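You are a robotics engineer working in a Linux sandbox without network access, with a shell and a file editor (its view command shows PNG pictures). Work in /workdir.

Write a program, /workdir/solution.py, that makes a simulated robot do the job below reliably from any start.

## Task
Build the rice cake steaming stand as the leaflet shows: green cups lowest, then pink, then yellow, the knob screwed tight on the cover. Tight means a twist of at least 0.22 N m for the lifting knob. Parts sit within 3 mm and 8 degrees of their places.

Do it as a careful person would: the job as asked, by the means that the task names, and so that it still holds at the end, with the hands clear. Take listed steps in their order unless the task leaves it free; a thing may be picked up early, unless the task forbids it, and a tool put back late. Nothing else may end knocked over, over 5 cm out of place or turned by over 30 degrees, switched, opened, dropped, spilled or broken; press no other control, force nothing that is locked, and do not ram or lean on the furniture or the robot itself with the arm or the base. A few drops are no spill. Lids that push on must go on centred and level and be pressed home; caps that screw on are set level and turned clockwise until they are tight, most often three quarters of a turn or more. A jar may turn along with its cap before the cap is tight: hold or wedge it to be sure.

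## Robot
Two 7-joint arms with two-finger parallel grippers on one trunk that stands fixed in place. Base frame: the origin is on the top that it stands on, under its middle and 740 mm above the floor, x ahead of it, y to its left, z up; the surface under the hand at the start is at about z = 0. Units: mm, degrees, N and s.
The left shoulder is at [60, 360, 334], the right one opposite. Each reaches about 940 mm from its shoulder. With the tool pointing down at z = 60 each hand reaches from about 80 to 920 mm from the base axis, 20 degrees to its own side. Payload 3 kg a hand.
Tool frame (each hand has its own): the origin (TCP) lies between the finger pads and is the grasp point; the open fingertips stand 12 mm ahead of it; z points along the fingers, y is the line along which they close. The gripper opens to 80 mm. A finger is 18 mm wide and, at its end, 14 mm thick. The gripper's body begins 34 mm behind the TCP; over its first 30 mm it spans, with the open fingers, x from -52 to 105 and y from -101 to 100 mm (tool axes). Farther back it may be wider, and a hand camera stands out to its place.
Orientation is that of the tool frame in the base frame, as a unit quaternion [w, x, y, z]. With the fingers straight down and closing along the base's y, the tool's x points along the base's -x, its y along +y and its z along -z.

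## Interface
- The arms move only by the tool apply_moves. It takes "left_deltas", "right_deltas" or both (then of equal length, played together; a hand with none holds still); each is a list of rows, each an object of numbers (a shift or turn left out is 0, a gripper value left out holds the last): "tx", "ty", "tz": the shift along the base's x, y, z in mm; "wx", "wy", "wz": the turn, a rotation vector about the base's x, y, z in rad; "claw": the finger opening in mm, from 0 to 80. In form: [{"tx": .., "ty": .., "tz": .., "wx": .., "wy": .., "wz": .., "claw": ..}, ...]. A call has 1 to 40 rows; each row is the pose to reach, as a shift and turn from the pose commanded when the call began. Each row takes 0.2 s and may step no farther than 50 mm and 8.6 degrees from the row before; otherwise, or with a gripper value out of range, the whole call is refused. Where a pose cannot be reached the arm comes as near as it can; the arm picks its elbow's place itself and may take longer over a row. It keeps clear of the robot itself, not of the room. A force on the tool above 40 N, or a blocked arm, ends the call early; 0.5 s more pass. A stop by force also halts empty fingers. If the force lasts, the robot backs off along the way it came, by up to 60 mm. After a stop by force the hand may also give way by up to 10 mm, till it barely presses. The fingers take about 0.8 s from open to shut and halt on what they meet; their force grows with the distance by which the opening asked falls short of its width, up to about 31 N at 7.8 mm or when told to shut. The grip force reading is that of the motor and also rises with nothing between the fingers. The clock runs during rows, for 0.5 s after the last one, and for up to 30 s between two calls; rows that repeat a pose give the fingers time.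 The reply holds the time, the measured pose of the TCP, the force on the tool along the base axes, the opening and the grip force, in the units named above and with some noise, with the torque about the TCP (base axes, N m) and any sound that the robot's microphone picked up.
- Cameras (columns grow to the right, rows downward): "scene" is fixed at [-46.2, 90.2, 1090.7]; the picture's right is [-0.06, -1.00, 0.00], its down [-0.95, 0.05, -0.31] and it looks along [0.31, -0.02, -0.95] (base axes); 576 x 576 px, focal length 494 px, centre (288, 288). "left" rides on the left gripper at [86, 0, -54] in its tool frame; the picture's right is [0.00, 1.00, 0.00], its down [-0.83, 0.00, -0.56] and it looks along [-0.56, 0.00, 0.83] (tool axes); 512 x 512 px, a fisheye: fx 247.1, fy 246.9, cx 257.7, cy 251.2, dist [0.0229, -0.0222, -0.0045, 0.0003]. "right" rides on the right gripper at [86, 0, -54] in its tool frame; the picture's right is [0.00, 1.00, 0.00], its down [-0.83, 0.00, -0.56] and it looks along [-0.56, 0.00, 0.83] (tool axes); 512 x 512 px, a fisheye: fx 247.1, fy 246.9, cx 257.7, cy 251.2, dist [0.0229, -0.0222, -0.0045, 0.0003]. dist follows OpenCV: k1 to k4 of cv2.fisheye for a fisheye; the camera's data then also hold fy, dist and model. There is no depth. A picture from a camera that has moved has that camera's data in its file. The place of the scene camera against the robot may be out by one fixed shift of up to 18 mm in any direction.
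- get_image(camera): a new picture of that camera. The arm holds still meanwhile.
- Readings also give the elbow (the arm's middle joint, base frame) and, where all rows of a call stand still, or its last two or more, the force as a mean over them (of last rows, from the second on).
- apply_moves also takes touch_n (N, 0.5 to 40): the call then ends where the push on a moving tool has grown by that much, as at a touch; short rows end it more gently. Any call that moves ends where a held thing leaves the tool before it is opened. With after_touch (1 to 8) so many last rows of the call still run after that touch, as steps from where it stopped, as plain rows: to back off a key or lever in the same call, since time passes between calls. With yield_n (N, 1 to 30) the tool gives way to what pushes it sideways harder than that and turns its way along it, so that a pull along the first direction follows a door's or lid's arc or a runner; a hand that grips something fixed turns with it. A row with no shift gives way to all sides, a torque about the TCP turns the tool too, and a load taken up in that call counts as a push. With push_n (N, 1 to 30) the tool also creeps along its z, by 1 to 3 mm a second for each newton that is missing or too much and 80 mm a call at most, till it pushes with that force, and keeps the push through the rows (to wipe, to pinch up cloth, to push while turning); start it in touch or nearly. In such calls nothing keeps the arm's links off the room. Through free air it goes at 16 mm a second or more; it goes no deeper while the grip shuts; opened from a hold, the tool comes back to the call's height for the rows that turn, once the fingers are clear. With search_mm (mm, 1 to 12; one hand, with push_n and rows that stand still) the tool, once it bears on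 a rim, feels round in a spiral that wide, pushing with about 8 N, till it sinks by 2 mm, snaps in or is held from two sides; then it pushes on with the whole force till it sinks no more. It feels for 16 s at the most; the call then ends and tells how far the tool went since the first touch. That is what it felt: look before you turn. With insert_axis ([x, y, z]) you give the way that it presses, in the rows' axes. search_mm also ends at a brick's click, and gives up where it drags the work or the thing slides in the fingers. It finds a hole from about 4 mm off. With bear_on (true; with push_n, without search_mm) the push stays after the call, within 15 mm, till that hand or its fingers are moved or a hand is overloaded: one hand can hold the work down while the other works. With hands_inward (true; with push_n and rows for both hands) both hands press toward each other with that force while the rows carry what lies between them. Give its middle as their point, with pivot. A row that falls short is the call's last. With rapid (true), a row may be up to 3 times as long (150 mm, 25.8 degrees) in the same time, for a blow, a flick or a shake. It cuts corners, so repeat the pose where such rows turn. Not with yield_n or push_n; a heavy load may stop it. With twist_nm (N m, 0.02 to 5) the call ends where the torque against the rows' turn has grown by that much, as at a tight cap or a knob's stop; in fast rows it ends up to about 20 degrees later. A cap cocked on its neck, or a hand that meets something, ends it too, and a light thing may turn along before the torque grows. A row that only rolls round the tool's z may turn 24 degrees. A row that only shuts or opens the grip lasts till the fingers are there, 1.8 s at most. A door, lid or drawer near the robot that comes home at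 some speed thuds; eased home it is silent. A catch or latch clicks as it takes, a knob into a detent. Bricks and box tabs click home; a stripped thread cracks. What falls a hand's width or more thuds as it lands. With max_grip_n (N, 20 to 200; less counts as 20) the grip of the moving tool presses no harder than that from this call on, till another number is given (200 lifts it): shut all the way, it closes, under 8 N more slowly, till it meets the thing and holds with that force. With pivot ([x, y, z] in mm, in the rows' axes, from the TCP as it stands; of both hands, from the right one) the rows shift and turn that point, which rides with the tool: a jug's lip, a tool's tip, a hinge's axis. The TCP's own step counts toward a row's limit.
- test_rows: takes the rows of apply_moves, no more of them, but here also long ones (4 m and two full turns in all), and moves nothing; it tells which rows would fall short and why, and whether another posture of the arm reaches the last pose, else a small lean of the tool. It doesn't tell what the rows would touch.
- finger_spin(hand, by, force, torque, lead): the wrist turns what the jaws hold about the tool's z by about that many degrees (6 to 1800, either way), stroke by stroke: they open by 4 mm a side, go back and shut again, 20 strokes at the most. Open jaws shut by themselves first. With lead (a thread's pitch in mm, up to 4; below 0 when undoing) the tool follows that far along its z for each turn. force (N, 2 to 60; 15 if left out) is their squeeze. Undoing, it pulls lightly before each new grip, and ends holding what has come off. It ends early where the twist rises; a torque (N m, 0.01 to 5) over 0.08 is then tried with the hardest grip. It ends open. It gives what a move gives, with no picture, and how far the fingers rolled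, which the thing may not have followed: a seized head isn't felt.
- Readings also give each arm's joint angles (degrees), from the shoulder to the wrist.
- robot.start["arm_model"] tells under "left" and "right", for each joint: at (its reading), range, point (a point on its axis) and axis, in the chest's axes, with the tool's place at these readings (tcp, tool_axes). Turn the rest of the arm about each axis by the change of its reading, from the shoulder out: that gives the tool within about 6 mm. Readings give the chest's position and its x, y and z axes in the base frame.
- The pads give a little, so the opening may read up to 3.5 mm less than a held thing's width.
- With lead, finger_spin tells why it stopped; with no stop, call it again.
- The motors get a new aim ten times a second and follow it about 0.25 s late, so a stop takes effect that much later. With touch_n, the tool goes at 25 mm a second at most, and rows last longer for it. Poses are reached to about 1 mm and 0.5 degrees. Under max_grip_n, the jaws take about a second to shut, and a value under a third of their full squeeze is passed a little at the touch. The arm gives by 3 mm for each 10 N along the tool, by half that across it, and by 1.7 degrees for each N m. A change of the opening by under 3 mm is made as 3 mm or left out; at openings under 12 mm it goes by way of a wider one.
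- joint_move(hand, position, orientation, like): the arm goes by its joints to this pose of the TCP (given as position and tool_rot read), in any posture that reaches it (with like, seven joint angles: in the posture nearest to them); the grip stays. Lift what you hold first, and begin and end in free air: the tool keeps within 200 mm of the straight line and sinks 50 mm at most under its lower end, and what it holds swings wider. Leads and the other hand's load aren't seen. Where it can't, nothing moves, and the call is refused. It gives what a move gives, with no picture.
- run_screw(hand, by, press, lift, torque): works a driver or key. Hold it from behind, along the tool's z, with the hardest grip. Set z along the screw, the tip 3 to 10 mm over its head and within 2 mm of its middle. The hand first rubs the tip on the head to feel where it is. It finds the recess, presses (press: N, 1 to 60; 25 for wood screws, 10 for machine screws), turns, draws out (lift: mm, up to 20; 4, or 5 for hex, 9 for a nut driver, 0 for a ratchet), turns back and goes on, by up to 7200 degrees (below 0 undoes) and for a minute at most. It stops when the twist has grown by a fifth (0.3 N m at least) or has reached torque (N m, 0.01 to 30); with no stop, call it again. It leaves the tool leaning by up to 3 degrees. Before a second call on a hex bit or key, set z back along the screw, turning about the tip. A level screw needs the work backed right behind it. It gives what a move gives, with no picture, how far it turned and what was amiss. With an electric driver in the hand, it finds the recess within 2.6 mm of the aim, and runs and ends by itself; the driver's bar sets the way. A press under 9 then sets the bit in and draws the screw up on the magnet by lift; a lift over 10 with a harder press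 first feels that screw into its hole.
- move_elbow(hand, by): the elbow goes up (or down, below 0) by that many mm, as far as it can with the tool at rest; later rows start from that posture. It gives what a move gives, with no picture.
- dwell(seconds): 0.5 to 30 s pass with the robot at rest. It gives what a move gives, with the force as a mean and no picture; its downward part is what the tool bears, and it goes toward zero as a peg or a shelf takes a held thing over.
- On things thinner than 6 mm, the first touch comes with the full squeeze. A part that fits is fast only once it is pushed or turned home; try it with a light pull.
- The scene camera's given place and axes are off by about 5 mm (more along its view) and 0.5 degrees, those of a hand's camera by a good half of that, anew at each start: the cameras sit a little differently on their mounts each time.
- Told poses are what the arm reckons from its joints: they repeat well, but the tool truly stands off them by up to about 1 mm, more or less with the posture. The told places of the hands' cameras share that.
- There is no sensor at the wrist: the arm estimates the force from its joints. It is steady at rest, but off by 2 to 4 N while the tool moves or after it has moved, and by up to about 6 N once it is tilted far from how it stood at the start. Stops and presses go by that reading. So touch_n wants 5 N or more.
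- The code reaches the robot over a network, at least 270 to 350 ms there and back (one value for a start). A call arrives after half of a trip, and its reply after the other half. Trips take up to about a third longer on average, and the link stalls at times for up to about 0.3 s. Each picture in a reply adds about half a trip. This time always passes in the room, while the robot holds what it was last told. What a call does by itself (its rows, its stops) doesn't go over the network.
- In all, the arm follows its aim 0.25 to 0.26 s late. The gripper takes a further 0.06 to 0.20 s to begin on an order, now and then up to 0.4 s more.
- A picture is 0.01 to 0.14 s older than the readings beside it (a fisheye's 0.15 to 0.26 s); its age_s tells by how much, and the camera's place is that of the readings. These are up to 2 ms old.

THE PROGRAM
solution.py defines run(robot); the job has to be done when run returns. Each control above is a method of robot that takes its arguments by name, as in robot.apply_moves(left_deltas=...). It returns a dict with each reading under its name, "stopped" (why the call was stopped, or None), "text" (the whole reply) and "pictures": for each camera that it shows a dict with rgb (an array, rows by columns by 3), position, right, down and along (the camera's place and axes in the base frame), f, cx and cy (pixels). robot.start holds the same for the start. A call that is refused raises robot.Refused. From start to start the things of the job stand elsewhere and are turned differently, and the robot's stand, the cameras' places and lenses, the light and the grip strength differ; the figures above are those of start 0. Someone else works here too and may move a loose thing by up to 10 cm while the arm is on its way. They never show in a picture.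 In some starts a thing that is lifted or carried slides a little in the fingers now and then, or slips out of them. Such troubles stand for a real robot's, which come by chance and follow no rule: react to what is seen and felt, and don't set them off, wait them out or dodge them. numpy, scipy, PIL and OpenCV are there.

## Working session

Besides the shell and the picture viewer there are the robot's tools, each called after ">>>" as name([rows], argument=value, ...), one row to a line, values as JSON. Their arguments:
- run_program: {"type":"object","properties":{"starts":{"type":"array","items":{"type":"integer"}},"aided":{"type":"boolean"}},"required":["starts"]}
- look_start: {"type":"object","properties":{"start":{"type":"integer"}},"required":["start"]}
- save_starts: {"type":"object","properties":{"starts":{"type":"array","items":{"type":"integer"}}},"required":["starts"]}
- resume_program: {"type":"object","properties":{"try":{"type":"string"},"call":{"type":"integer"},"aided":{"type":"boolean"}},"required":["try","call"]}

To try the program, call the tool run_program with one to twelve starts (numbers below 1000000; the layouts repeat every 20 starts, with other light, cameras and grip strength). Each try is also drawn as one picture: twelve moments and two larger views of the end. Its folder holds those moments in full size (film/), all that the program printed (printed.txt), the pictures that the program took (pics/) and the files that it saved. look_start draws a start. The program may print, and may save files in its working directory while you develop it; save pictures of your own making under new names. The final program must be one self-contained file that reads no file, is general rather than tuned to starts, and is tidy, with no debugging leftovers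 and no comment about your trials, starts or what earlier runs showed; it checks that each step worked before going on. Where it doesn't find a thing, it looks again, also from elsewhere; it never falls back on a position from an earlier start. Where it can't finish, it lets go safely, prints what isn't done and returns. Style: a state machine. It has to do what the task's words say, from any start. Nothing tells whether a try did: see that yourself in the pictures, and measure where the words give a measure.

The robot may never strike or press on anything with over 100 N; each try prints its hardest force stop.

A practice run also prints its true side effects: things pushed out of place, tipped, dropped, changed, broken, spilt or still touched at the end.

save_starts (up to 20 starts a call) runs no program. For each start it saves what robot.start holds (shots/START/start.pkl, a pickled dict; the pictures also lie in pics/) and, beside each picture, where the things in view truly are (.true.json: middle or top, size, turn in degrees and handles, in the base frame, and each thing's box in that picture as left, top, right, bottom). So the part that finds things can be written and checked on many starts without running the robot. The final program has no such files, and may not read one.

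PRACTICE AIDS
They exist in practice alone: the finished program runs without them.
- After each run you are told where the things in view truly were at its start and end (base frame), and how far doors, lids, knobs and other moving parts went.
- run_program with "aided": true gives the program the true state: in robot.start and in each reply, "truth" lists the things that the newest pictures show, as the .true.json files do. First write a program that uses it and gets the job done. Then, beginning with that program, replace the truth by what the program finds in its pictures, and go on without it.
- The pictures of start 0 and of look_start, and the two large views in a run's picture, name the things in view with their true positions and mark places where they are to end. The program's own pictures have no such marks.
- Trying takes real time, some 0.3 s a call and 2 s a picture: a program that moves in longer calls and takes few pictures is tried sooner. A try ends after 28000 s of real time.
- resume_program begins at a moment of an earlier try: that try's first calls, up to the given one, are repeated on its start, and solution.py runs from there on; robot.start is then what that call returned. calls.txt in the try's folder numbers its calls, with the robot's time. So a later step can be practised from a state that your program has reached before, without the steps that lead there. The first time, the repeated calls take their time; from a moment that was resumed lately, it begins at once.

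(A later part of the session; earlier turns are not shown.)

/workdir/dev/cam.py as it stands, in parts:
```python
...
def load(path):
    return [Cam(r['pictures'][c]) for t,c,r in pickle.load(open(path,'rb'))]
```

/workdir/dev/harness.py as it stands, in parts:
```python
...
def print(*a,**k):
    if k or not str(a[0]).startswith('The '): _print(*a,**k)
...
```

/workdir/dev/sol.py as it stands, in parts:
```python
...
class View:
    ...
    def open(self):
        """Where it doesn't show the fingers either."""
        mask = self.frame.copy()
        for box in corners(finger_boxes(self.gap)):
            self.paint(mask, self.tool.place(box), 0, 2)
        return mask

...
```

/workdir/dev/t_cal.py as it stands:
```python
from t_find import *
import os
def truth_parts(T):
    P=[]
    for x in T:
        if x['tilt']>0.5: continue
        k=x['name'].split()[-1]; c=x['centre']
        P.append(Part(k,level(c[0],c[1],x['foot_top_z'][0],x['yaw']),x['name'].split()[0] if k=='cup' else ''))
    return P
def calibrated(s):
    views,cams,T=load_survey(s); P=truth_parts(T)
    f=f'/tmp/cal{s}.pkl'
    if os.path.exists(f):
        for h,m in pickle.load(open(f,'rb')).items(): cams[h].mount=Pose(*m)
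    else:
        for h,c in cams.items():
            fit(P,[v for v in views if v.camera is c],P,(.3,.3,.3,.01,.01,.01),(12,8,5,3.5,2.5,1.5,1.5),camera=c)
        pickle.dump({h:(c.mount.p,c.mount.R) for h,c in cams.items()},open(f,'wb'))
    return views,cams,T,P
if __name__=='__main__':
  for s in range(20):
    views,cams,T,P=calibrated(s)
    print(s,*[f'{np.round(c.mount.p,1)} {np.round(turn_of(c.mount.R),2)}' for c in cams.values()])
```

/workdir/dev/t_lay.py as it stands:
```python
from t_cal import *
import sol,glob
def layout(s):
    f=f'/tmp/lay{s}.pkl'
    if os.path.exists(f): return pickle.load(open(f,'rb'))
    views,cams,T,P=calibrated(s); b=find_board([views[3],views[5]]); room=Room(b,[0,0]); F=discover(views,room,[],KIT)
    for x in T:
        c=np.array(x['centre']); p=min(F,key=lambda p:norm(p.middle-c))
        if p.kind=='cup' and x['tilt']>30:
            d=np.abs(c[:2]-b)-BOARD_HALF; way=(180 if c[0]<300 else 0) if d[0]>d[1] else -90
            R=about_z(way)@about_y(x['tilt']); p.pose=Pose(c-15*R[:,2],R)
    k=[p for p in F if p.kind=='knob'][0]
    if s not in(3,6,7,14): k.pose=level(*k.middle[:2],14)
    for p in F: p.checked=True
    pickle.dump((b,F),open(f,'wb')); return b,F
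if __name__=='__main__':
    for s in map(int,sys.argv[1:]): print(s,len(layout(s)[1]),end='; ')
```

```bash
cd /workdir/dev; cat src/60_job.py
```

```text
# ---------------------------------------------------------------- the job

PATIENCE = 9                    # setbacks that are put up with for one part
EASY = 80                       # a part that costs more to take is compared with others
DETOUR = 130                    # the cost of putting a part down on the way
STROKE, LAST_BIT = 226, 14      # of one turn of the wrist: till the twist grows, and on against it
PRESS = 10                      # on the knob, so that the stand does not turn along
PULL = 7                        # by which the arm is told to rise; the stand's weight holds it back
TWIST, TIGHT = 0.3, 0.22        # N m that end a stroke, and that the knob has to bear
TWIST_DOUBT = 0.05              # of a single reading
SHORTFALL = 1.2                 # by which a held cup seems nearer to the camera than it is
LOOSELY = (16, 10, 6, 3.5, 2.5, 1.5, 1.5)       # reaches, in pixels, to follow a part that has moved
CALIBRATION = (                 # looks at the base: from which side, lean, distance and aim from its foot
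    (-85, 5, 280, (0, 90, 60)), (-40, -30, 270, (0, -70, 60)), (0, 10, 340, (110, 0, 60)),
    (40, -15, 260, (0, 70, 60)), (85, 5, 280, (0, -90, 60)))


@dataclass(eq=False)
class Plan:
    """How a part is taken, and whether it then goes straight onto the stand."""
    part: Part
    hand: Hand
    reach: Reach
    cost: float
    direct: bool


class Job:
    """The state machine: each state is a method that gives the next one."""

    def __init__(self, robot):
        readings = dict(robot.start)
        self.hands = {name: Hand(robot, name, readings) for name in SIDE}
        self.room = Room((374, 50), robot.start['pictures']['scene']['position'], doubt=200)
        self.stack, self.loose = [], []         # the parts on the stand, and the others
        self.hand = self.hands['left']          # the hand at work
        self.part = self.plan = None            # the part in question, and how it is taken
        self.reach = None                       # the way to its place
        self.calibrated = False
        self.twists = []                        # that the knob bore, stroke by stroke
        self.setbacks = self.record = 0         # since the stand had more parts than ever, and how many
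        self.dice = np.random.default_rng(0)

    def run(self, state):
        while state:
            try:
                state = state()
            except Setback as setback:
                print(f'Setback: {setback}.')
                self.setbacks += 1
                state = self.recover
            if len(self.stack) > self.record:
                self.setbacks, self.room.leeway, self.record = 0, 0, len(self.stack)
            if self.setbacks > PATIENCE:
                return self.give_up()

    # ------------------------------------------------------------ moving about

    @property
    def parts(self):
        return self.stack + self.loose

    @property
    def due(self):
        return next(iter(LEAFLET[len(self.stack):]), None)

    @property
    def top(self):
        """The index of the stand's top plate."""
        return max(index for index, part in enumerate(self.stack) if part.kind in FLAT)

    def other(self, hand):
        return self.hands['left' if hand.name == 'right' else 'right']

    def nearest_hands(self, point):
        return sorted(self.hands.values(), key=lambda hand: norm(point - SHOULDER[hand.name]))

    def obstacles(self, hand, parts, gap, load=None, now=False):
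        """What is in a hand's way, with the other arm where it waits, or where it is now."""
        other = self.other(hand)
        joints = other.joints if now or other.home is None else other.home
        return Obstacles(self.room, parts, other.name, joints, gap, load)

    def travel(self, hand, joints):
        self.hand = hand
        obstacles = self.obstacles(hand, self.parts, hand.gap, hand.load, now=True)
        hand.travel(find_route(hand, obstacles, joints, self.dice))

    def park(self, hand):
        if hand.home is None:
            hand.home = waiting_posture(hand, self.obstacles(hand, [], 80))
        if norm(hand.tool.p - forward(hand.name, hand.home)[0]) > 20:
            self.travel(hand, hand.home)

    def begin(self, hand, reach):
        """Takes a hand to the first pose of a reach, with the other arm out of the way."""
        self.park(self.other(hand))
        self.travel(hand, reach.joints)

    def view_of(self, hands, point, distance, heading, lean):
        """Takes a picture of a point, about from the given distance and side."""
        def cost(other_heading, other_lean):
            return abs(other_heading - heading) + 2 * abs(other_lean - lean)

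        found = []
        for farther, hand in itertools.product((1, 1.3, 1.7), hands):
            options = viewpoints(point, distance * farther, heading + np.arange(-180, 180, 15),
                                 lean + np.array([0, -12, 12, 24]), cost)
            reach = best_reach(hand, self.obstacles(hand, self.parts, hand.gap), options, 15, 30)
            if reach:
                found.append((reach.cost + 150 * farther, hand, reach))
                if reach.cost < 170:
                    break
        if not found:
            raise Setback('no place was found to look from')
        _, hand, reach = min(found, key=lambda option: option[0])
        self.begin(hand, reach)
        return hand.look()

    def placing_obstacles(self, hand, load, taken=None):
        """A load is made to fit what it goes on, which therefore is no obstacle."""
        parts = [part for part in self.loose if part is not taken]
        parts += [part for part in self.stack if load.kind == 'cup' and part.kind != 'tier']
        return self.obstacles(hand, parts, OPENING[load.kind], load)

    def placing_cost(self, hand, part, hold):
        load = replace(part, pose=hold.inverse())
        reach = best_reach(hand, self.placing_obstacles(hand, load, part), placings(load, self.stack))
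        return reach.cost if reach else np.inf

    def taking(self, hand, part, holds):
        others = [other for other in self.parts if other is not part]
        return best_reach(hand, self.obstacles(hand, others, OPENING[part.kind]), holds)

    def direct_plans(self, hand, part, leans):
        reach = self.taking(hand, part, working_holds(part, leans))
        cost = reach.cost + self.placing_cost(hand, part, reach.aim) if reach else np.inf
        return [Plan(part, hand, reach, cost, True)] if cost < np.inf else []

    def setting_down(self, hand, load, taken=None):
        others = [other for other in self.parts if other is not taken]
        obstacles = self.obstacles(hand, others, OPENING[load.kind], load)
        return best_reach(hand, obstacles, free_places(load, self.room, others))

    def detours(self, part, afterwards):
        for hand in self.hands.values():
            reach = self.taking(hand, part, shifting_holds(part))
            onward = reach and self.setting_down(hand, replace(part, pose=reach.aim.inverse()), part)
            if onward:
                yield Plan(part, hand, reach, reach.cost + onward.cost + DETOUR * (1 + 2 * part.shifts) + afterwards, False)

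    # ------------------------------------------------------------ keeping track

    def sight_load(self, hand, view):
        """Measures how the load sits in the fingers. One picture tells little about depth, so a
        small part that shows where it should is taken not to have slid."""
        part, expected = hand.carried, hand.carried
        fit([part], [view], (), (5, 1, 5, 1, 8, 8), LOOSELY, held=True)
        if part.kind == 'cover':
            part.pose = part.pose @ level(0, 0, 0, bore_yaw(part, view))
        if mark(part, [view], ()) < 0.3:
            raise Setback(f'the {part.name} is not seen in the fingers')
        shift, sight = part.middle - expected.middle, unit(expected.middle - view.pose.p)
        if part.kind not in PLATES and norm(np.cross(shift, sight)) < 1.2:
            part.pose += -np.clip(shift @ sight, -3, 3) * sight
        hand.load.pose = view.tool.inverse() @ part.pose

    def sight_stand(self, views, others, shift=0):
        """Follows the stand by its top plate and what is on it; tells whether it was found."""
        top, before = self.top, [part.pose for part in self.stack]
        for part in self.stack:
            part.pose += shift
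        fit(self.stack[top:], views, others, (6, 6, 1, 0.3, 0.3, 6), LOOSELY[1:])
        found = mark(self.stack[top], views, others) > 0.25
        moved = (self.stack[top].pose.p - before[top].p) * [1, 1, 0] * found
        for part, pose in zip(self.stack[:top] if found else self.stack, before):
            part.pose = pose + moved
        return found

    def seek_stand(self, views):
        """Looks for the stand where it was and, if it has been moved, round about."""
        lead = self.stack[self.top]
        views = best_views(views, lead.middle, 2)
        if not self.sight_stand(views, self.stack):
            shifts = sorted(np.mgrid[-120:121:12, -120:121:12, 0:1].reshape(3, -1).T,
                            key=lambda shift: -resemblance(replace(lead, pose=lead.pose + shift), views))
            if not any(self.sight_stand(views, self.stack, shift) for shift in shifts[:12]):
                raise Setback('the stand is not in sight')

    def sight_rod(self, view):
        """Measures the rod's tip from above."""
        base = self.stack[0]
        pose, contrast = find_tip(replace(base, pose=level(*base.pose.p[:2], BOARD_TOP, base.pose.yaw)), view)
        if contrast > 0.15:
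            base.pose = pose

    def find_placed(self, views, places):
        """Counts the next part as done if the views show it in one of the places. The colour
        of a cup is no help there, as the bright plate washes it out."""
        kind, colour = self.due
        for place in places:
            part = Part(kind, place, colour, True)
            fit([part], views, self.parts, (2, 2, 5, 4, 4, 5), LOOSELY[2:])
            off = place.local(part.pose.p)
            if ((sharpness if kind == 'cup' else mark)(part, views, self.parts) > 0.45 and part.pose.tilt < 7
                    and norm(off[:2]) < 3.5 and abs(off[2]) < 5 + (kind == 'knob') * THREAD / 2):
                part.pose = level(*part.pose.p[:2], place.p[2], part.pose.yaw)
                self.stack.append(part)
                return True
        return False

    def recount(self):
        """Looks down on the stand and tells anew what lies on its top plate. Gives the view."""
        hands, spot = (self.hand, self.other(self.hand)), self.stack[self.top].pose.p + 20 * UP
        view = self.view_of(hands, spot, max(200, 260 - spot[2]), bearing(spot - SHOULDER[self.hand.name]), -25)
        if self.due and self.due[0] != 'cup':
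            self.find_placed([view], next_places(self.stack, self.due[0]))
        if self.stack[self.top].kind == 'tier':
            self.sight_stand([view], self.parts)
            del self.stack[self.top + 1:]
            while self.due[0] == 'cup' and self.find_placed([view], next_places(self.stack, 'cup')):
                pass
        return view

    # ------------------------------------------------------------ states: getting to know the scene

    def clear(self):
        """Takes the hands up and back from wherever they start."""
        hands = sorted(self.hands.values(), key=lambda hand: -SIDE[hand.name] * hand.tool.p[1])
        for hand in hands:
            x, y, z = hand.tool.p
            hand.slide(Pose(np.array([min(x, 460), y + 40 * SIDE[hand.name], max(z, 340)]), hand.tool.R))
        for hand in hands[::-1] if self.setbacks % 2 else hands:
            self.park(hand)
        return self.orient

    def orient(self):
        """Finds the board, which tells where the furniture is, and the stand's base on it."""
        views = []
        for hand in self.hands.values():
            y = SIDE[hand.name] * 110 + self.dice.uniform(-30, 30) * min(self.setbacks, 3)
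            views.append(self.view_of([hand], np.array([526, y, BOARD_TOP]), 420, 0, -10))
            hand.camera.balance(views[-1])
        board = find_board(views)
        if board is None:
            raise Setback('the board is not in sight')
        room = Room(board, self.room.tripod)
        self.stack = [base for view in views for base in discover([view], room, [], LEAFLET[:1])][:1]
        if not self.stack:
            raise Setback('the base is not in sight')
        self.room = room
        for hand in self.hands.values():
            hand.home = None
        return self.calibrate

    def calibrate(self):
        """Learns how each camera sits on its mount from a round of looks at the base."""
        base = self.stack[0]
        for hand in (self.hand, self.other(self.hand)):
            facing = bearing(base.pose.p - SHOULDER[hand.name]) * 0.5
            views = [self.view_of([hand], base.pose.p + about_z(facing + side) @ aim, distance, facing + side, lean)
                     for side, lean, distance, aim in CALIBRATION]
            base.pose = level(*base.pose.p[:2], BOARD_TOP, base.pose.yaw)
            fit([base], views, (), (10, 10, 0.5, 0.1, 0.1, 0.1), LOOSELY, camera=hand.camera)
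            fit([base], views, (), (3, 3, 0.5, 0.1, 0.1, 20), (2.5, 2.5, 1.5, 1.5), camera=hand.camera)
            if mark(base, views, ()) < 0.6:
                self.stack, hand.camera.mount = [], Camera().mount
                raise Setback('the base is not where it was')
        self.calibrated = True
        return self.survey

    def survey(self):
        """Looks over the whole bench; from other places each time that this has to be repeated."""
        views, stray = [], min(self.setbacks, 4) / 4
        for offset in SIDE[self.hand.name] * np.array([430, 150, -150, -430]):
            point = np.r_[self.room.board + [152, offset] + stray * self.dice.uniform(-90, 50, 2), BOARD_TOP]
            hands = [self.hands['left' if offset > 0 else 'right']]
            views.append(self.view_of(hands, point, 420, stray * self.dice.uniform(-50, 50), -10))
        self.seek_stand(views)
        if self.setbacks:
            views.append(self.recount())
        self.loose = discover(views, self.room, self.stack, LEAFLET[len(self.stack):])
        return self.choose

    # ------------------------------------------------------------ states: one part

    def choose(self):
        """Settles which part is taken next, with which hand and in which hold. Where none of the
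        sort that is due is easy to take, one of them or a neighbour is put somewhere better first."""
        if not self.due:
            return self.straddle
        parts = [part for part in self.loose if part.sort == self.due]
        if not parts:
            raise Setback(f'no {name_of(self.due)} is in sight')
        parts.sort(key=lambda part: (not part.checked or part.pose.tilt > 15, norm(part.pose.p - self.stack[0].pose.p)))
        kind = parts[0].kind
        ways = [(self.placing_cost(hand, parts[0], working_hold(kind, 0, min(leans))) + min(leans.values()), hand, leans)
                for hand in self.hands.values() for leans in LEANS[kind]]
        ways.sort(key=lambda way: way[0])
        afterwards, plans = min(5000, ways[0][0]), []
        for part, (placing, hand, leans) in itertools.product(parts, ways):
            if not part.checked:
                self.part = part
                return self.inspect
            if kind in PLATES or placing < min([np.inf] + [plan.cost for plan in plans]):
                plans += self.direct_plans(hand, part, leans)
            if plans and plans[-1].cost < afterwards + EASY:
                break
        if min([np.inf] + [plan.cost for plan in plans]) > afterwards + DETOUR:
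            plans += [plan for part in parts for plan in self.detours(part, afterwards)]
        for part in sorted(self.loose, key=partial(apart, parts[0])):
            if not plans and part not in parts and apart(part, parts[0]) < 110:
                if not part.checked:
                    self.part = part
                    return self.inspect
                plans += self.detours(part, afterwards)
        if not plans:
            self.room.leeway = min(self.room.leeway + 4, 16)
            raise Setback(f'no {parts[0].name} can be reached')
        self.plan = min(plans, key=lambda plan: plan.cost)
        self.part, self.hand = self.plan.part, self.plan.hand
        return self.approach

    def inspect(self):
        """Looks closely from two sides to tell which way a part lies; at the knob from lower
        down, where its head does not hide its foot."""
        part, hands = self.part, self.nearest_hands(self.part.middle)
        others = [other for other in self.parts if other is not part]
        facing = bearing(part.middle - SHOULDER[hands[0].name])
        lean = 16 if part.kind == 'knob' else -8
        views = [self.view_of(hands, part.middle, 170, facing + side, lean) for side in (-55, 55)]
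        floors = floors_at(part.middle, self.room, others, 20)
        found, sureness = identify(*part.sort, part.middle, views, others, floors, sure=1)
        if sureness < 0.45:
            raise Setback(f'the {part.name} is not where it was')
        part.pose, part.checked = levelled(found, floors).pose, True
        return self.choose

    def approach(self):
        """Goes above the part and makes sure that it and its neighbours are still there."""
        hand, part, reach = self.hand, self.part, self.plan.reach
        self.park(self.other(hand))
        hand.grip(OPENING[part.kind])
        self.travel(hand, reach.joints)
        view = hand.look()
        others = [other for other in self.parts if other is not part]
        tipping = 0.1 if part.pose.tilt < 0.5 else 2
        fit([part], [view], others, (6, 6, 1.5 * tipping, tipping, tipping, 5), LOOSELY)
        if mark(part, [view], others) < (0.25 if part.kind == 'knob' else 0.42):
            raise Setback(f'the {part.name} is not where it was')
        for other in self.loose:
            if other is not part and norm(other.middle - part.middle) < 200 and missing(other, view, self.parts):
                raise Setback(f'the {other.name} is not where it was')
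        tool = part.pose @ reach.aim
        if norm(tool.p - reach.path[-1].p) > 6:
            return self.choose
        reach.path[-1] = tool
        return self.grasp

    def grasp(self):
        hand, part = self.hand, self.part
        above, tool = self.plan.reach.path
        if hand.slide(tool, 8, touch_n=9) and hand.tool.p[2] > tool.p[2] + 3:
            raise Setback(f'the fingers met something above the {part.name}')
        hand.arrived(tool)
        hand.grip(0, max_grip_n=20 if part.kind == 'cup' else 200)
        if abs(hand.gap - HOLD_WIDTH[part.kind]) > 3:
            raise Setback(f'the fingers missed the {part.name}')
        pose = hand.tool.inverse() @ part.pose
        pose = Pose(pose.p, swing(pose.axis, unit(pose.axis * [1, 0, 1])) @ pose.R)
        hand.load = replace(part, pose=Pose(pose.p * [1, 0, 1], pose.R))
        self.loose.remove(part)
        hand.go(above)
        return self.carry

    def carry(self):
        """Brings the load to the stand and measures both in one picture."""
        hand, load = self.hand, self.hand.load
        obstacles = self.placing_obstacles(hand, load)
        planned = self.plan.direct and best_reach(hand, obstacles, placings(load, self.stack))
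        if not planned:
            return self.put_aside
        self.begin(hand, planned)
        view = hand.look()
        self.sight_load(hand, view)
        if not self.sight_stand([view], [*self.parts, hand.carried]):
            self.plan.direct = False
            raise Setback('the stand is not where it was')
        if load.kind != 'cup':
            self.sight_rod(view)
        self.reach = min(placings(load, self.stack), default=None, key=lambda reach: (
            norm(reach.path[0].p - hand.tool.p) + norm(turn_of(reach.path[0].R @ hand.tool.R.T))))
        if (not self.reach or norm(self.reach.path[0].p - hand.tool.p) > 12
                or norm(turn_of(self.reach.path[0].R @ hand.tool.R.T)) > 15
                or clearance(self.placing_obstacles(hand, load), self.reach.path) < 1.5):
            self.setbacks += 0.25
            return self.carry
        return {'cup': self.seat, 'knob': self.screw}.get(load.kind, self.thread)

    def seat(self):
        """Lowers a cup into its seat. It is not pressed there: that would jolt the others out."""
        hand, work = self.hand, self.reach.path[-1]
        work += SHORTFALL * unit(work.R[:, 0] * [1, 1, 0])
        hand.go(work + 12 * UP)
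        if hand.slide(work, 3, touch_n=6) and hand.tool.p[2] > work.p[2] + 5:
            self.plan.direct = False
            raise Setback('the cup did not go into its seat')
        return self.release

    def thread(self):
        """Lowers a plate over the rod, as far as the gripper's palm lets it."""
        hand = self.hand
        astray = np.r_[self.dice.normal(0, 0.4 * min(int(self.setbacks), 2), 2), 0]
        above, work = (pose + astray for pose in self.reach.path[-2:])
        hand.go(above)
        hand.go(above + -12 * UP)
        for target, step, force in ((above + -22 * UP, 4, 7), (above + -36 * UP, 2.5, 8), (work, 5, 12)):
            if hand.slide(target, step, touch_n=force) and hand.tool.p[2] > work.p[2] + 3:
                raise Setback(f'the {hand.load.name} did not go over the rod')
        return self.release

    def screw(self):
        """Sets the knob on the stud and gives it a first turn; a light pull tells whether the thread
        has caught. The fingers centre the knob, so what it seems to be off by is the camera's error."""
        hand, hold = self.hand, self.hand.load.pose
        stud = self.stack[0].pose.place(HEIGHT['base'] * UP) - hold.p[1] * hand.tool.R[:, 1]
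        hand.load.pose = Pose(hold.p * [1, 0, 1], hold.R)
        hand.go(self.reach.path[-2])
        hand.roll(-STROKE / 2 - hand.wound, 8, -UP)
        on_stud = level(*stud, hand.carried.pose.yaw) @ hand.load.pose.inverse()
        hand.go(on_stud + 10 * UP)
        hand.go(on_stud + 3 * UP)
        if not hand.slide(on_stud + -5 * UP, 0.8, touch_n=6):
            raise Setback('the knob did not meet the stud')
        hand.roll(STROKE + LAST_BIT, 6, -UP, pivot=(hand.carried.pose.p - hand.tool.p).tolist(), push_n=6)
        turned = hand.tool
        hand.slide(turned + PULL * UP, 1)
        if hand.tool.p[2] > turned.p[2] + 2 and hand.reading('wrist_force')[2] > -8:
            self.plan.direct = self.setbacks < 1
            raise Setback('the knob did not catch the thread')
        self.reach.path = [turned + 25 * UP, turned]
        return self.release

    def release(self):
        hand = self.hand
        hand.grip(OPENING[hand.load.kind])
        hand.load = None
        hand.go(self.reach.path[-2])
        if not self.find_placed([hand.look()], [self.reach.aim]):
            raise Setback('the part does not sit in its place')
        print(f'The {self.stack[-1].name} is in place.')
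        return self.audit if self.stack[-1].kind == 'cup' and self.due[0] != 'cup' else self.choose

    def audit(self):
        """Makes sure that all four cups of a tier still sit in their seats before they are covered."""
        self.recount()
        if self.due[0] == 'cup':
            raise Setback('a cup has left its seat')
        return self.choose

    def put_aside(self):
        """Puts the load down on the board, as nearly upright as can be, to take it anew."""
        hand, load = self.hand, self.hand.load
        reach = self.setting_down(hand, load)
        if not reach:
            raise Setback(f'there is no place to put the {load.name} down')
        self.begin(hand, reach)
        with suppress(Setback):
            self.sight_load(hand, hand.look())
        hand.slide(hand.tool + (self.room.floor(reach.aim.p) - hand.carried.underside()) * UP, 5, touch_n=6)
        hand.grip(OPENING[load.kind])
        self.loose.append(replace(hand.carried, checked=False, shifts=load.shifts + 1))
        hand.load = None
        hand.go(reach.path[0])
        self.setbacks += 0.5
        return self.survey if self.setbacks > 1 else self.choose

    # ------------------------------------------------------------ states: the end

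    def straddle(self):
        """Measures the stand from above and brings open fingers over the knob."""
        cover, knob = self.stack[-2:]
        knob.pose = level(*cover.pose.p[:2], knob.pose.p[2])
        load = replace(knob, pose=working_hold('knob', 0, 0).inverse())
        reaches = [(best_reach(hand, self.placing_obstacles(hand, load), placings(load, self.stack[:-1])), hand)
                   for hand in self.hands.values()]
        reach, hand = min(reaches, key=lambda pair: pair[0].cost - 40 * (pair[1] is self.hand) if pair[0] else np.inf)
        if not reach:
            raise Setback('the knob can not be reached')
        self.begin(hand, reach)
        hand.grip(OPENING['knob'])
        if not self.sight_stand([hand.look()], self.parts):
            raise Setback('the stand is not where it was')
        hand.go(Pose(knob.pose.p + 50 * UP, reach.path[-1].R))
        self.twists = []
        return self.tighten

    def tighten(self):
        """One stroke: takes the knob anew and turns it. The twist that it bears in the end is
        what the wrist is relieved of when the fingers open."""
        hand, knob = self.hand, self.stack[-1]
        hand.roll(-STROKE / 2 - hand.wound, 22)
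        hand.go(level(*knob.pose.p) @ working_hold('knob', bearing(-hand.tool.R[:, 0]), 0), 10)
        hand.grip(0, max_grip_n=200)
        if abs(hand.gap - HOLD_WIDTH['knob']) > 3:
            self.stack.pop()
            raise Setback('the fingers missed the knob')
        hand.roll(STROKE, 11, push_n=PRESS, twist_nm=TWIST)
        hand.roll(LAST_BIT, 2, push_n=PRESS)
        twist = hand.twist
        hand.grip(OPENING['knob'])
        self.twists.append(twist - hand.twist)
        if self.twists[-1] >= TIGHT + TWIST_DOUBT or sum(twist >= TIGHT for twist in self.twists[-3:]) > 1:
            return self.review
        if len(self.twists) > 25:
            self.setbacks += PATIENCE / 2
            raise Setback('the knob does not get tight')
        return self.tighten

    def review(self):
        """Looks from the side whether the knob has come down on the cover."""
        hand, cover, knob = self.hand, self.stack[-2], replace(self.stack[-1])
        hand.go(hand.tool + 50 * UP)
        view = self.view_of([hand, self.other(hand)], knob.middle, 150, bearing(knob.middle - SHOULDER[hand.name]), 30)
        knob.pose = cover.pose + HEIGHT['cover'] * UP
        fit([knob], [view], (), (1, 1, 5, 0.5, 0.5, 0.1), LOOSELY[1:])
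        if mark(knob, [view], ()) < 0.45 or knob.pose.p[2] > cover.pose.p[2] + HEIGHT['cover'] + 3:
            self.setbacks += PATIENCE / 4
            raise Setback('the knob is not down on the cover')
        print(f'The knob is tight: it bore {max(self.twists[-3:]):.2f} N m.')
        return self.finish

    def finish(self):
        for hand in (self.hand, self.other(self.hand)):
            with suppress(Setback):
                self.park(hand)

    # ------------------------------------------------------------ states: setbacks

    def recover(self):
        """Gets the hand clear after a setback, and picks the job up from what is known."""
        hand = self.hand
        if hand.load and abs(hand.gap - HOLD_WIDTH[hand.load.kind]) > 3:
            hand.load = None
        if not hand.load and hand.gap < 50:
            hand.grip(hand.gap + 14)
        self.rise(hand)
        if hand.load:
            self.plan.direct &= self.setbacks < 3
            return self.carry
        if not self.stack:
            return self.clear
        return self.survey if self.calibrated else self.calibrate

    def rise(self, hand):
        lowest = self.obstacles(hand, [], hand.gap, hand.load).lowest(hand.tool)
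        goal = HEADROOM + 6
        if self.stack and norm((hand.tool.p - self.stack[0].pose.p)[:2]) < 30:
            goal = BOARD_TOP + HEIGHT['base'] + 16
        elif self.stack and norm((hand.tool.p - self.stack[0].pose.p)[:2]) < 70:
            goal = max(goal, self.stack[-1].pose.p[2] + 55)
        if lowest < goal:
            hand.slide(hand.tool + (goal - lowest) * UP, 15)

    def give_up(self):
        """Sets down what is held, on a free place or else on what is below, and stands clear."""
        hand = self.hand
        with suppress(Setback):
            if self.recover() == self.carry:
                self.put_aside()
        with suppress(Setback):
            if hand.load:
                hand.slide(hand.tool + -hand.carried.underside() * UP, 5, touch_n=6)
                hand.grip(OPENING[hand.load.kind])
                hand.load = None
                self.rise(hand)
        print('Not done:', ', '.join([*map(name_of, LEAFLET[len(self.stack):]), 'tightening the knob']))
        self.finish()


def run(robot):
    job = Job(robot)
    job.run(job.clear)
```

```bash
cd /workdir; ls runs/033_start31 runs/033_start31/film; cat runs/033_start31/printed.txt | head -20; cat dev/t_plan.py; cat /tmp/pl.sh; ls shots
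```

```text
runs/033_start31:
calls.txt
film
film.png
log.txt
pics
printed.txt
solution.py
states.pkl

runs/033_start31/film:
00_0s.png
01_6s.png
02_6s.png
03_11s.png
04_17s.png
05_17s.png
06_22s.png
07_22s.png
08_27s.png
09_32s.png
10_32s.png
11_34s.png
Setback: the left arm has no place to wait.
Setback: the left arm has no place to wait.
Setback: the left arm has no place to wait.
Setback: the left arm has no place to wait.
Setback: the left arm has no place to wait.
Setback: the left arm has no place to wait.
Setback: the left arm has no place to wait.
Setback: the left arm has no place to wait.
Setback: the left arm has no place to wait.
Setback: the left arm has no place to wait.
Not done: base, tier, green cup, green cup, green cup, green cup, tier, pink cup, pink cup, pink cup, pink cup, tier, yellow cup, yellow cup, yellow cup, yellow cup, cover, knob, tightening the knob
calls 26 clock 33.8 real 39 cpu 1 step 0
from t_lay import *
import os
class Fake:
    class Refused(Exception): pass
    def __init__(s,start): s.start=start; s.r=dict(start); s.n=0; s.trav=0
    worst=0
    def put(s,h,q):
        s.minslack=min(getattr(s,'minslack',99),slack(q)); s.maxtw=max(getattr(s,'maxtw',0),np.abs(q[[2,4]]).max())
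        p,R=forward(h,q); s.trav+=np.abs(q-s.r[h+'_joint angles']).max(); s.n+=1
        s.r.update({h+'_position':p,h+'_tool_rot':np.roll(Rotation.from_matrix(R).as_quat(),1),h+'_joint angles':q}); return dict(s.r,stopped=None)
    def joint_move(s,hand,like,**k): return s.put(hand,np.array(like))
    def apply_moves(s,**k):
        h='left' if 'left_deltas' in k else 'right'; row=k[h+'_deltas'][-1]; H=s.job.hands[h]
        if 'claw' in row:
            s.n+=1; s.r[h+'_finger_gap']=row['claw'] or HOLD_WIDTH[s.job.part.kind]; return dict(s.r,stopped=None)
        T=H.tool; T=Pose(T.p+[row['tx'],row['ty'],row['tz']],turn(np.degrees([row['wx'],row['wy'],row['wz']]))@T.R)
        Q=inverse(h,T)
        if not len(Q): return dict(s.r,stopped=None)
        return s.put(h,Q[norm(Q-H.joints).argmin()])
sol.Hand.look=lambda s:None
sol.fit=lambda *a,**k:None; sol.mark=sol.sharpness=lambda *a:1; sol.missing=lambda *a:False; sol.bore_yaw=lambda *a:0; sol.find_tip=lambda *a:(None,0)
class J(Job):
    def sight_load(s,*a): pass
    def orient(s):
        for hand in s.hands.values(): s.view_of([hand], np.array([526, SIDE[hand.name]*110, BOARD_TOP]), 420, 0, -10)
        s.room=Room(s.b,s.room.tripod); s.stack=[p for p in s.F if p.kind=='base']
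        for h in s.hands.values(): h.home=None
        return s.calibrate
    def survey(s):
        sol.discover=lambda *a:list(s.keep); sol.best_views=lambda *a:[]
        s.keep=s.loose or [p for p in s.F if p.kind!='base']; s.find_placed=lambda *a:False
        r=Job.survey(s); del s.find_placed; return r
    def seek_stand(s,v): pass
    def recount(s):
        spot=s.stack[s.top].pose.p+20*UP
        return s.view_of((s.hand,s.other(s.hand)), spot, max(200, 260 - spot[2]), bearing(spot - SHOULDER[s.hand.name]), -25)
    def inspect(s):
        sol.identify=lambda *a,**k:(s.part,1); return Job.inspect(s)
    def grasp(s):
        s.notes.append(f'{s.hand.name[0]}{s.plan.cost:.0f}'); V and print('  ',len(s.stack),s.notes[-1],desc(s.part),s.plan.direct,flush=True) if os.environ.get('W') else 0; return Job.grasp(s)
    def carry(s):
        r=Job.carry(s)
        if r==s.put_aside: s.notes[-1]+=f'[shift {desc(s.part)}]'
        return r
    def screw(s): s.stack.append(s.hand.load); return None
V=os.environ.get('V')
_go=sol.Hand.grip
def grip(h,o,**k):
    d=discomfort(h,h.joints[None])[0]
    if V and d>float(V) and (o==0 or h.load): print('     ',len(job.stack),'take' if o==0 else 'put ',h.name[0],job.part.name,np.round(h.tool.p).astype(int).tolist(),np.round(h.joints).astype(int).tolist(),f'lean {180-h.tool.tilt:.0f} dis {d:.0f}')
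    return _go(h,o,**k)
sol.Hand.grip=grip
_tr=sol.Hand.travel
def travel(h,route):
    d=discomfort(h,np.array(route))
    if V and len(route)>1 and d[:-1].max()>max(float(V),d[-1]+50,discomfort(h,h.joints[None])[0]+50): print('     ',len(job.stack),'  via',h.name[0],np.round(route[d[:-1].argmax()]).astype(int).tolist(),round(d[:-1].max()))
    return _tr(h,route)
sol.Hand.travel=travel
_fr=sol.find_route
def fr(hand,obstacles,goal,dice):
    t=time.time()
    try: return _fr(hand,obstacles,goal,dice)
    except Setback:
        pickle.dump((hand.name,hand.joints,hand.load,obstacles,goal),open(f'/tmp/rf_{s}_{len(job.stack)}_{hand.name}.pkl','wb')); raise
sol.find_route=fr
sol.print=lambda *a:(print('   ',len(job.stack),*a) if not a[0].startswith('The') else None)
for s in map(int,sys.argv[1:]):
    d=pickle.load(open(f'/workdir/shots/{s}/start.pkl','rb')); r=Fake(d); job=r.job=J(r); job.b,job.F=layout(s); job.notes=[]
    for p in job.F: p.checked=p.kind in FLAT or (p.kind=='cup' and p.pose.tilt<5)
    t=time.time(); job.run(job.clear)
    print(s,len(job.stack),f'{time.time()-t:.0f}s calls {r.n} trav {r.trav:.0f} slack {r.minslack:.0f} twist {r.maxtw:.0f}',*job.notes,flush=True)
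cd /workdir/dev; for s in "$@"; do echo $s; done | OMP_NUM_THREADS=1 OPENBLAS_NUM_THREADS=1 xargs -P2 -n1 timeout 200 python3 t_plan.py
0
1
10
11
12
13
14
15
16
17
18
19
2
3
4
5
6
7
8
9
```

View /workdir/runs/033_start31/film.png

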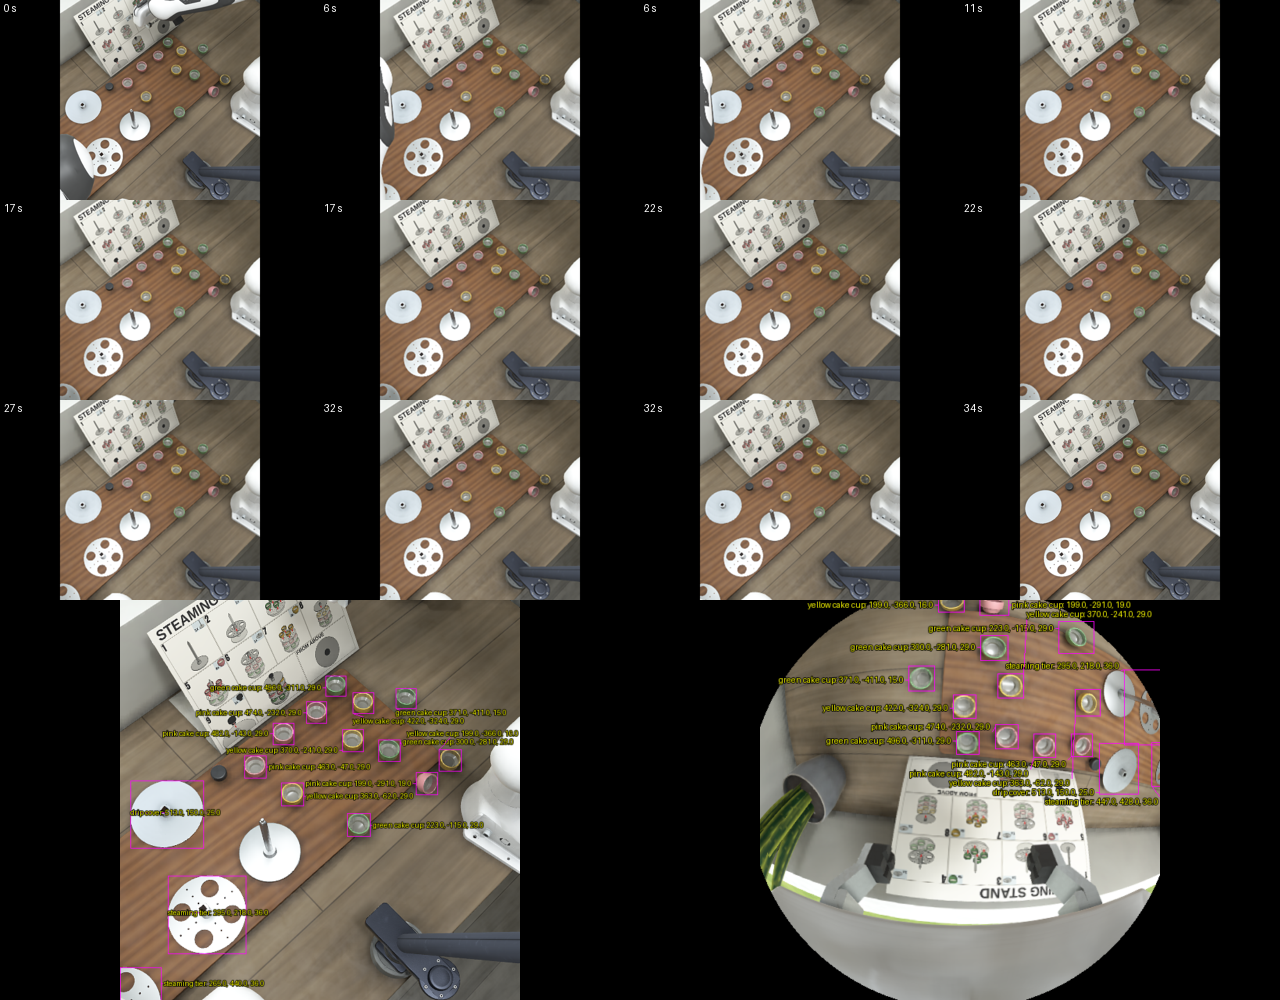

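>>> save_starts(starts=[1000,1001,1002,1003,1004,1005,1006,1007,1008,1009,1010,1011,1012,1013,1014,1015,1016,1017,1018,1019])

```text
shots/1000: start.pkl, pics/000_scene.true.json, pics/000_right.true.json, pics/000_left.true.json
shots/1001: start.pkl, pics/000_scene.true.json, pics/000_right.true.json, pics/000_left.true.json
shots/1002: start.pkl, pics/000_scene.true.json, pics/000_right.true.json, pics/000_left.true.json
shots/1003: start.pkl, pics/000_scene.true.json, pics/000_right.true.json, pics/000_left.true.json
shots/1004: start.pkl, pics/000_scene.true.json, pics/000_right.true.json, pics/000_left.true.json
shots/1005: start.pkl, pics/000_scene.true.json, pics/000_right.true.json, pics/000_left.true.json
shots/1006: start.pkl, pics/000_scene.true.json, pics/000_right.true.json, pics/000_left.true.json
shots/1007: start.pkl, pics/000_scene.true.json, pics/000_right.true.json, pics/000_left.true.json
shots/1008: start.pkl, pics/000_scene.true.json, pics/000_right.true.json, pics/000_left.true.json
shots/1009: start.pkl, pics/000_scene.true.json, pics/000_right.true.json, pics/000_left.true.json
shots/1010: start.pkl, pics/000_scene.true.json, pics/000_right.true.json, pics/000_left.true.json
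shots/1011: start.pkl, pics/000_scene.true.json, pics/000_right.true.json, pics/000_left.true.json
shots/1012: start.pkl, pics/000_scene.true.json, pics/000_right.true.json, pics/000_left.true.json
shots/1013: start.pkl, pics/000_scene.true.json, pics/000_right.true.json, pics/000_left.true.json
shots/1014: start.pkl, pics/000_scene.true.json, pics/000_right.true.json, pics/000_left.true.json
shots/1015: start.pkl, pics/000_scene.true.json, pics/000_right.true.json, pics/000_left.true.json
shots/1016: start.pkl, pics/000_scene.true.json, pics/000_right.true.json, pics/000_left.true.json
shots/1017: start.pkl, pics/000_scene.true.json, pics/000_right.true.json, pics/000_left.true.json
shots/1018: start.pkl, pics/000_scene.true.json, pics/000_right.true.json, pics/000_left.true.json
shots/1019: start.pkl, pics/000_scene.true.json, pics/000_right.true.json, pics/000_left.true.json
```

>>> save_starts(starts=[1020,1021,1022,1023,1024,1025,1026,1027,1028,1029,1030,1031,1032,1033,1034,1035,1036,1037,1038,1039])

```text
shots/1020: start.pkl, pics/000_scene.true.json, pics/000_right.true.json, pics/000_left.true.json
shots/1021: start.pkl, pics/000_scene.true.json, pics/000_right.true.json, pics/000_left.true.json
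shots/1022: start.pkl, pics/000_scene.true.json, pics/000_right.true.json, pics/000_left.true.json
shots/1023: start.pkl, pics/000_scene.true.json, pics/000_right.true.json, pics/000_left.true.json
shots/1024: start.pkl, pics/000_scene.true.json, pics/000_right.true.json, pics/000_left.true.json
shots/1025: start.pkl, pics/000_scene.true.json, pics/000_right.true.json, pics/000_left.true.json
shots/1026: start.pkl, pics/000_scene.true.json, pics/000_right.true.json, pics/000_left.true.json
shots/1027: start.pkl, pics/000_scene.true.json, pics/000_right.true.json, pics/000_left.true.json
shots/1028: start.pkl, pics/000_scene.true.json, pics/000_right.true.json, pics/000_left.true.json
shots/1029: start.pkl, pics/000_scene.true.json, pics/000_right.true.json, pics/000_left.true.json
shots/1030: start.pkl, pics/000_scene.true.json, pics/000_right.true.json, pics/000_left.true.json
shots/1031: start.pkl, pics/000_scene.true.json, pics/000_right.true.json, pics/000_left.true.json
shots/1032: start.pkl, pics/000_scene.true.json, pics/000_right.true.json, pics/000_left.true.json
shots/1033: start.pkl, pics/000_scene.true.json, pics/000_right.true.json, pics/000_left.true.json
shots/1034: start.pkl, pics/000_scene.true.json, pics/000_right.true.json, pics/000_left.true.json
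shots/1035: start.pkl, pics/000_scene.true.json, pics/000_right.true.json, pics/000_left.true.json
shots/1036: start.pkl, pics/000_scene.true.json, pics/000_right.true.json, pics/000_left.true.json
shots/1037: start.pkl, pics/000_scene.true.json, pics/000_right.true.json, pics/000_left.true.json
shots/1038: start.pkl, pics/000_scene.true.json, pics/000_right.true.json, pics/000_left.true.json
shots/1039: start.pkl, pics/000_scene.true.json, pics/000_right.true.json, pics/000_left.true.json
```

>>> save_starts(starts=[1040,1041,1042,1043,1044,1045,1046,1047,1048,1049,1050,1051,1052,1053,1054,1055,1056,1057,31,39])

```text
shots/1040: start.pkl, pics/000_scene.true.json, pics/000_right.true.json, pics/000_left.true.json
shots/1041: start.pkl, pics/000_scene.true.json, pics/000_right.true.json, pics/000_left.true.json
shots/1042: start.pkl, pics/000_scene.true.json, pics/000_right.true.json, pics/000_left.true.json
shots/1043: start.pkl, pics/000_scene.true.json, pics/000_right.true.json, pics/000_left.true.json
shots/1044: start.pkl, pics/000_scene.true.json, pics/000_right.true.json, pics/000_left.true.json
shots/1045: start.pkl, pics/000_scene.true.json, pics/000_right.true.json, pics/000_left.true.json
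shots/1046: start.pkl, pics/000_scene.true.json, pics/000_right.true.json, pics/000_left.true.json
shots/1047: start.pkl, pics/000_scene.true.json, pics/000_right.true.json, pics/000_left.true.json
shots/1048: start.pkl, pics/000_scene.true.json, pics/000_right.true.json, pics/000_left.true.json
shots/1049: start.pkl, pics/000_scene.true.json, pics/000_right.true.json, pics/000_left.true.json
shots/1050: start.pkl, pics/000_scene.true.json, pics/000_right.true.json, pics/000_left.true.json
shots/1051: start.pkl, pics/000_scene.true.json, pics/000_right.true.json, pics/000_left.true.json
shots/1052: start.pkl, pics/000_scene.true.json, pics/000_right.true.json, pics/000_left.true.json
shots/1053: start.pkl, pics/000_scene.true.json, pics/000_right.true.json, pics/000_left.true.json
shots/1054: start.pkl, pics/000_scene.true.json, pics/000_right.true.json, pics/000_left.true.json
shots/1055: start.pkl, pics/000_scene.true.json, pics/000_right.true.json, pics/000_left.true.json
shots/1056: start.pkl, pics/000_scene.true.json, pics/000_right.true.json, pics/000_left.true.json
shots/1057: start.pkl, pics/000_scene.true.json, pics/000_right.true.json, pics/000_left.true.json
shots/31: start.pkl, pics/000_scene.true.json, pics/000_right.true.json, pics/000_left.true.json
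shots/39: start.pkl, pics/000_scene.true.json, pics/000_right.true.json, pics/000_left.true.json
```

```bash
cd /workdir; cat > /tmp/c.py <<'E'
import pickle,glob,os,numpy as np
R=[]
for d in sorted(glob.glob('shots/*'),key=lambda d:int(d[6:])):
    s=pickle.load(open(d+'/start.pkl','rb')); p=s['pictures']['scene']
    R.append((int(d[6:]),np.round(p['position']).astype(int).tolist(),np.round(s['left_position']).astype(int).tolist(),np.round(s['right_position']).astype(int).tolist(),np.round(s['chest position']).astype(int).tolist()))
for r in sorted(R,key=lambda r:(r[1][2]>1000,r[1][1])): print(*r)
E
python3 /tmp/c.py; cat dev/t_lay.py
```

```text
1025 [54, -871, 769] [637, -33, 276] [314, -473, 362] [0, 0, 334]
1050 [111, -804, 730] [636, 116, 371] [423, -336, 284] [0, 0, 334]
1037 [154, -802, 768] [524, 95, 372] [409, -379, 348] [0, 0, 334]
19 [66, -763, 776] [656, 38, 289] [443, -404, 351] [0, 0, 334]
1028 [-2, -753, 753] [644, 54, 276] [542, -382, 300] [0, 0, 334]
1014 [108, -742, 755] [633, 252, 334] [472, -319, 326] [0, 0, 334]
1052 [-2, -738, 751] [623, 117, 360] [500, -341, 346] [0, 0, 334]
1012 [133, -727, 822] [578, 150, 367] [473, -346, 363] [0, 0, 334]
1032 [30, -724, 786] [585, 66, 311] [558, -410, 272] [0, 0, 334]
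2 [-28, -721, 784] [485, 3, 371] [524, -408, 305] [0, 0, 334]
8 [-30, -720, 779] [603, 90, 308] [418, -390, 351] [0, 0, 334]
1009 [27, -713, 826] [684, 41, 285] [419, -323, 284] [0, 0, 334]
1002 [69, -690, 863] [607, 40, 280] [444, -341, 318] [0, 0, 334]
1029 [-104, -673, 790] [557, 57, 289] [393, -356, 329] [0, 0, 334]
1004 [131, -669, 818] [543, 140, 298] [486, -372, 349] [0, 0, 334]
1051 [-6, -649, 768] [584, 199, 368] [454, -286, 350] [0, 0, 334]
1057 [-87, -5, 874] [546, 80, 290] [423, -380, 314] [0, 0, 334]
9 [-85, -4, 876] [549, 110, 366] [552, -362, 320] [0, 0, 334]
12 [-85, 0, 876] [529, 49, 371] [456, -340, 290] [0, 0, 334]
1034 [-83, 3, 877] [504, 176, 310] [583, -303, 285] [0, 0, 334]
1043 [-84, 3, 877] [625, 284, 304] [470, -237, 295] [0, 0, 334]
1001 [-88, 10, 874] [476, 210, 337] [538, -186, 362] [0, 0, 334]
1 [-83, 12, 878] [599, 265, 321] [570, -202, 311] [0, 0, 334]
1021 [-81, 14, 880] [623, 276, 304] [490, -227, 267] [0, 0, 334]
1007 [-92, 33, 876] [373, 497, 289] [562, 13, 276] [0, 0, 334]
1026 [37, 792, 744] [588, 236, 290] [463, -237, 334] [0, 0, 334]
11 [27, 811, 656] [643, 200, 374] [491, -209, 305] [0, 0, 334]
1036 [-113, 820, 722] [445, 258, 360] [680, -162, 299] [0, 0, 334]
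3 [-38, -110, 1045] [583, 144, 301] [505, -231, 362] [0, 0, 334]
1041 [-7, -85, 1137] [479, 208, 354] [584, -308, 287] [0, 0, 334]
1000 [-34, -57, 1081] [568, 244, 288] [540, -194, 294] [0, 0, 334]
1013 [14, -56, 1064] [650, 198, 301] [564, -344, 341] [0, 0, 334]
1054 [36, -55, 1100] [612, 136, 332] [502, -320, 359] [0, 0, 334]
1031 [92, -49, 1113] [672, 171, 364] [541, -316, 275] [0, 0, 334]
1055 [1, -49, 1108] [594, 184, 346] [533, -266, 300] [0, 0, 334]
1022 [71, -48, 1136] [591, 24, 320] [515, -413, 373] [0, 0, 334]
1038 [59, -48, 1120] [671, 198, 320] [512, -300, 337] [0, 0, 334]
6 [17, -47, 1083] [597, 265, 325] [591, -315, 340] [0, 0, 334]
14 [-15, -43, 1082] [554, 203, 355] [590, -318, 364] [0, 0, 334]
1016 [-25, -43, 1078] [560, 323, 309] [601, -94, 356] [0, 0, 334]
10 [79, -40, 1101] [548, 25, 344] [436, -432, 374] [0, 0, 334]
1035 [69, -40, 1130] [644, 176, 297] [544, -340, 297] [0, 0, 334]
1017 [-11, -39, 1120] [544, 21, 293] [477, -473, 286] [0, 0, 334]
1020 [65, -31, 1119] [580, 293, 358] [499, -283, 356] [0, 0, 334]
1056 [97, -29, 1110] [490, 316, 284] [633, -127, 303] [0, 0, 334]
1024 [-63, -22, 1096] [545, 116, 268] [531, -389, 300] [0, 0, 334]
1044 [80, -12, 1145] [556, 61, 282] [547, -372, 286] [0, 0, 334]
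1048 [-18, -12, 1060] [543, 16, 293] [433, -419, 356] [0, 0, 334]
13 [-28, -6, 1056] [478, 200, 313] [459, -242, 351] [0, 0, 334]
1053 [23, 14, 1070] [653, 179, 310] [514, -215, 344] [0, 0, 334]
1042 [10, 17, 1117] [553, 93, 275] [498, -365, 373] [0, 0, 334]
1019 [28, 20, 1138] [542, 81, 338] [543, -406, 329] [0, 0, 334]
15 [-47, 23, 1095] [618, 224, 358] [558, -256, 358] [0, 0, 334]
7 [32, 24, 1106] [366, 511, 350] [610, 32, 346] [0, 0, 334]
4 [20, 26, 1130] [554, 143, 366] [477, -322, 283] [0, 0, 334]
1049 [-28, 26, 1093] [557, 50, 324] [460, -356, 313] [0, 0, 334]
1033 [13, 31, 1070] [641, 279, 329] [530, -292, 318] [0, 0, 334]
16 [15, 32, 1099] [492, 386, 281] [648, -121, 335] [0, 0, 334]
1003 [43, 41, 1083] [571, 229, 301] [563, -220, 280] [0, 0, 334]
1015 [-62, 43, 1090] [602, 239, 317] [612, -283, 298] [0, 0, 334]
1018 [4, 49, 1124] [578, 235, 328] [546, -314, 327] [0, 0, 334]
1030 [60, 50, 1088] [647, 109, 324] [439, -390, 327] [0, 0, 334]
5 [-11, 54, 1100] [484, -40, 364] [366, -569, 308] [0, 0, 334]
1006 [91, 55, 1114] [621, 264, 297] [492, -240, 354] [0, 0, 334]
1045 [41, 56, 1115] [485, -19, 352] [300, -442, 366] [0, 0, 334]
1039 [-32, 60, 1116] [511, 50, 342] [538, -439, 275] [0, 0, 334]
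17 [-11, 64, 1100] [652, 124, 281] [482, -343, 352] [0, 0, 334]
1008 [93, 69, 1075] [673, 127, 302] [444, -379, 309] [0, 0, 334]
1040 [69, 70, 1129] [481, 191, 339] [606, -296, 306] [0, 0, 334]
18 [16, 75, 1113] [677, 174, 338] [594, -264, 278] [0, 0, 334]
1010 [16, 78, 1072] [483, 47, 370] [502, -446, 273] [0, 0, 334]
1023 [-28, 83, 1056] [496, 221, 316] [486, -284, 368] [0, 0, 334]
0 [-46, 90, 1091] [547, 169, 325] [475, -237, 357] [0, 0, 334]
1027 [-38, 92, 1098] [474, 476, 276] [530, 11, 335] [0, 0, 334]
1047 [-59, 93, 1090] [384, 524, 331] [555, 74, 276] [0, 0, 334]
1005 [60, 98, 1110] [567, -60, 311] [359, -457, 373] [0, 0, 334]
1046 [83, 130, 1110] [532, 198, 321] [485, -268, 276] [0, 0, 334]
1011 [75, 163, 1107] [517, 140, 348] [458, -238, 363] [0, 0, 334]
31 [4, 207, 1077] [603, 219, 307] [477, -236, 284] [0, 0, 334]
39 [31, 245, 1102] [564, 118, 297] [390, -344, 304] [0, 0, 334]
from t_cal import *
import sol,glob
def layout(s):
    f=f'/tmp/lay{s}.pkl'
    if os.path.exists(f): return pickle.load(open(f,'rb'))
    views,cams,T,P=calibrated(s); b=find_board([views[3],views[5]]); room=Room(b,[0,0]); F=discover(views,room,[],KIT)
    for x in T:
        c=np.array(x['centre']); p=min(F,key=lambda p:norm(p.middle-c))
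        if p.kind=='cup' and x['tilt']>30:
            d=np.abs(c[:2]-b)-BOARD_HALF; way=(180 if c[0]<300 else 0) if d[0]>d[1] else -90
            R=about_z(way)@about_y(x['tilt']); p.pose=Pose(c-15*R[:,2],R)
    k=[p for p in F if p.kind=='knob'][0]
    if s not in(3,6,7,14): k.pose=level(*k.middle[:2],14)
    for p in F: p.checked=True
    pickle.dump((b,F),open(f,'wb')); return b,F
if __name__=='__main__':
    for s in map(int,sys.argv[1:]): print(s,len(layout(s)[1]),end='; ')
```

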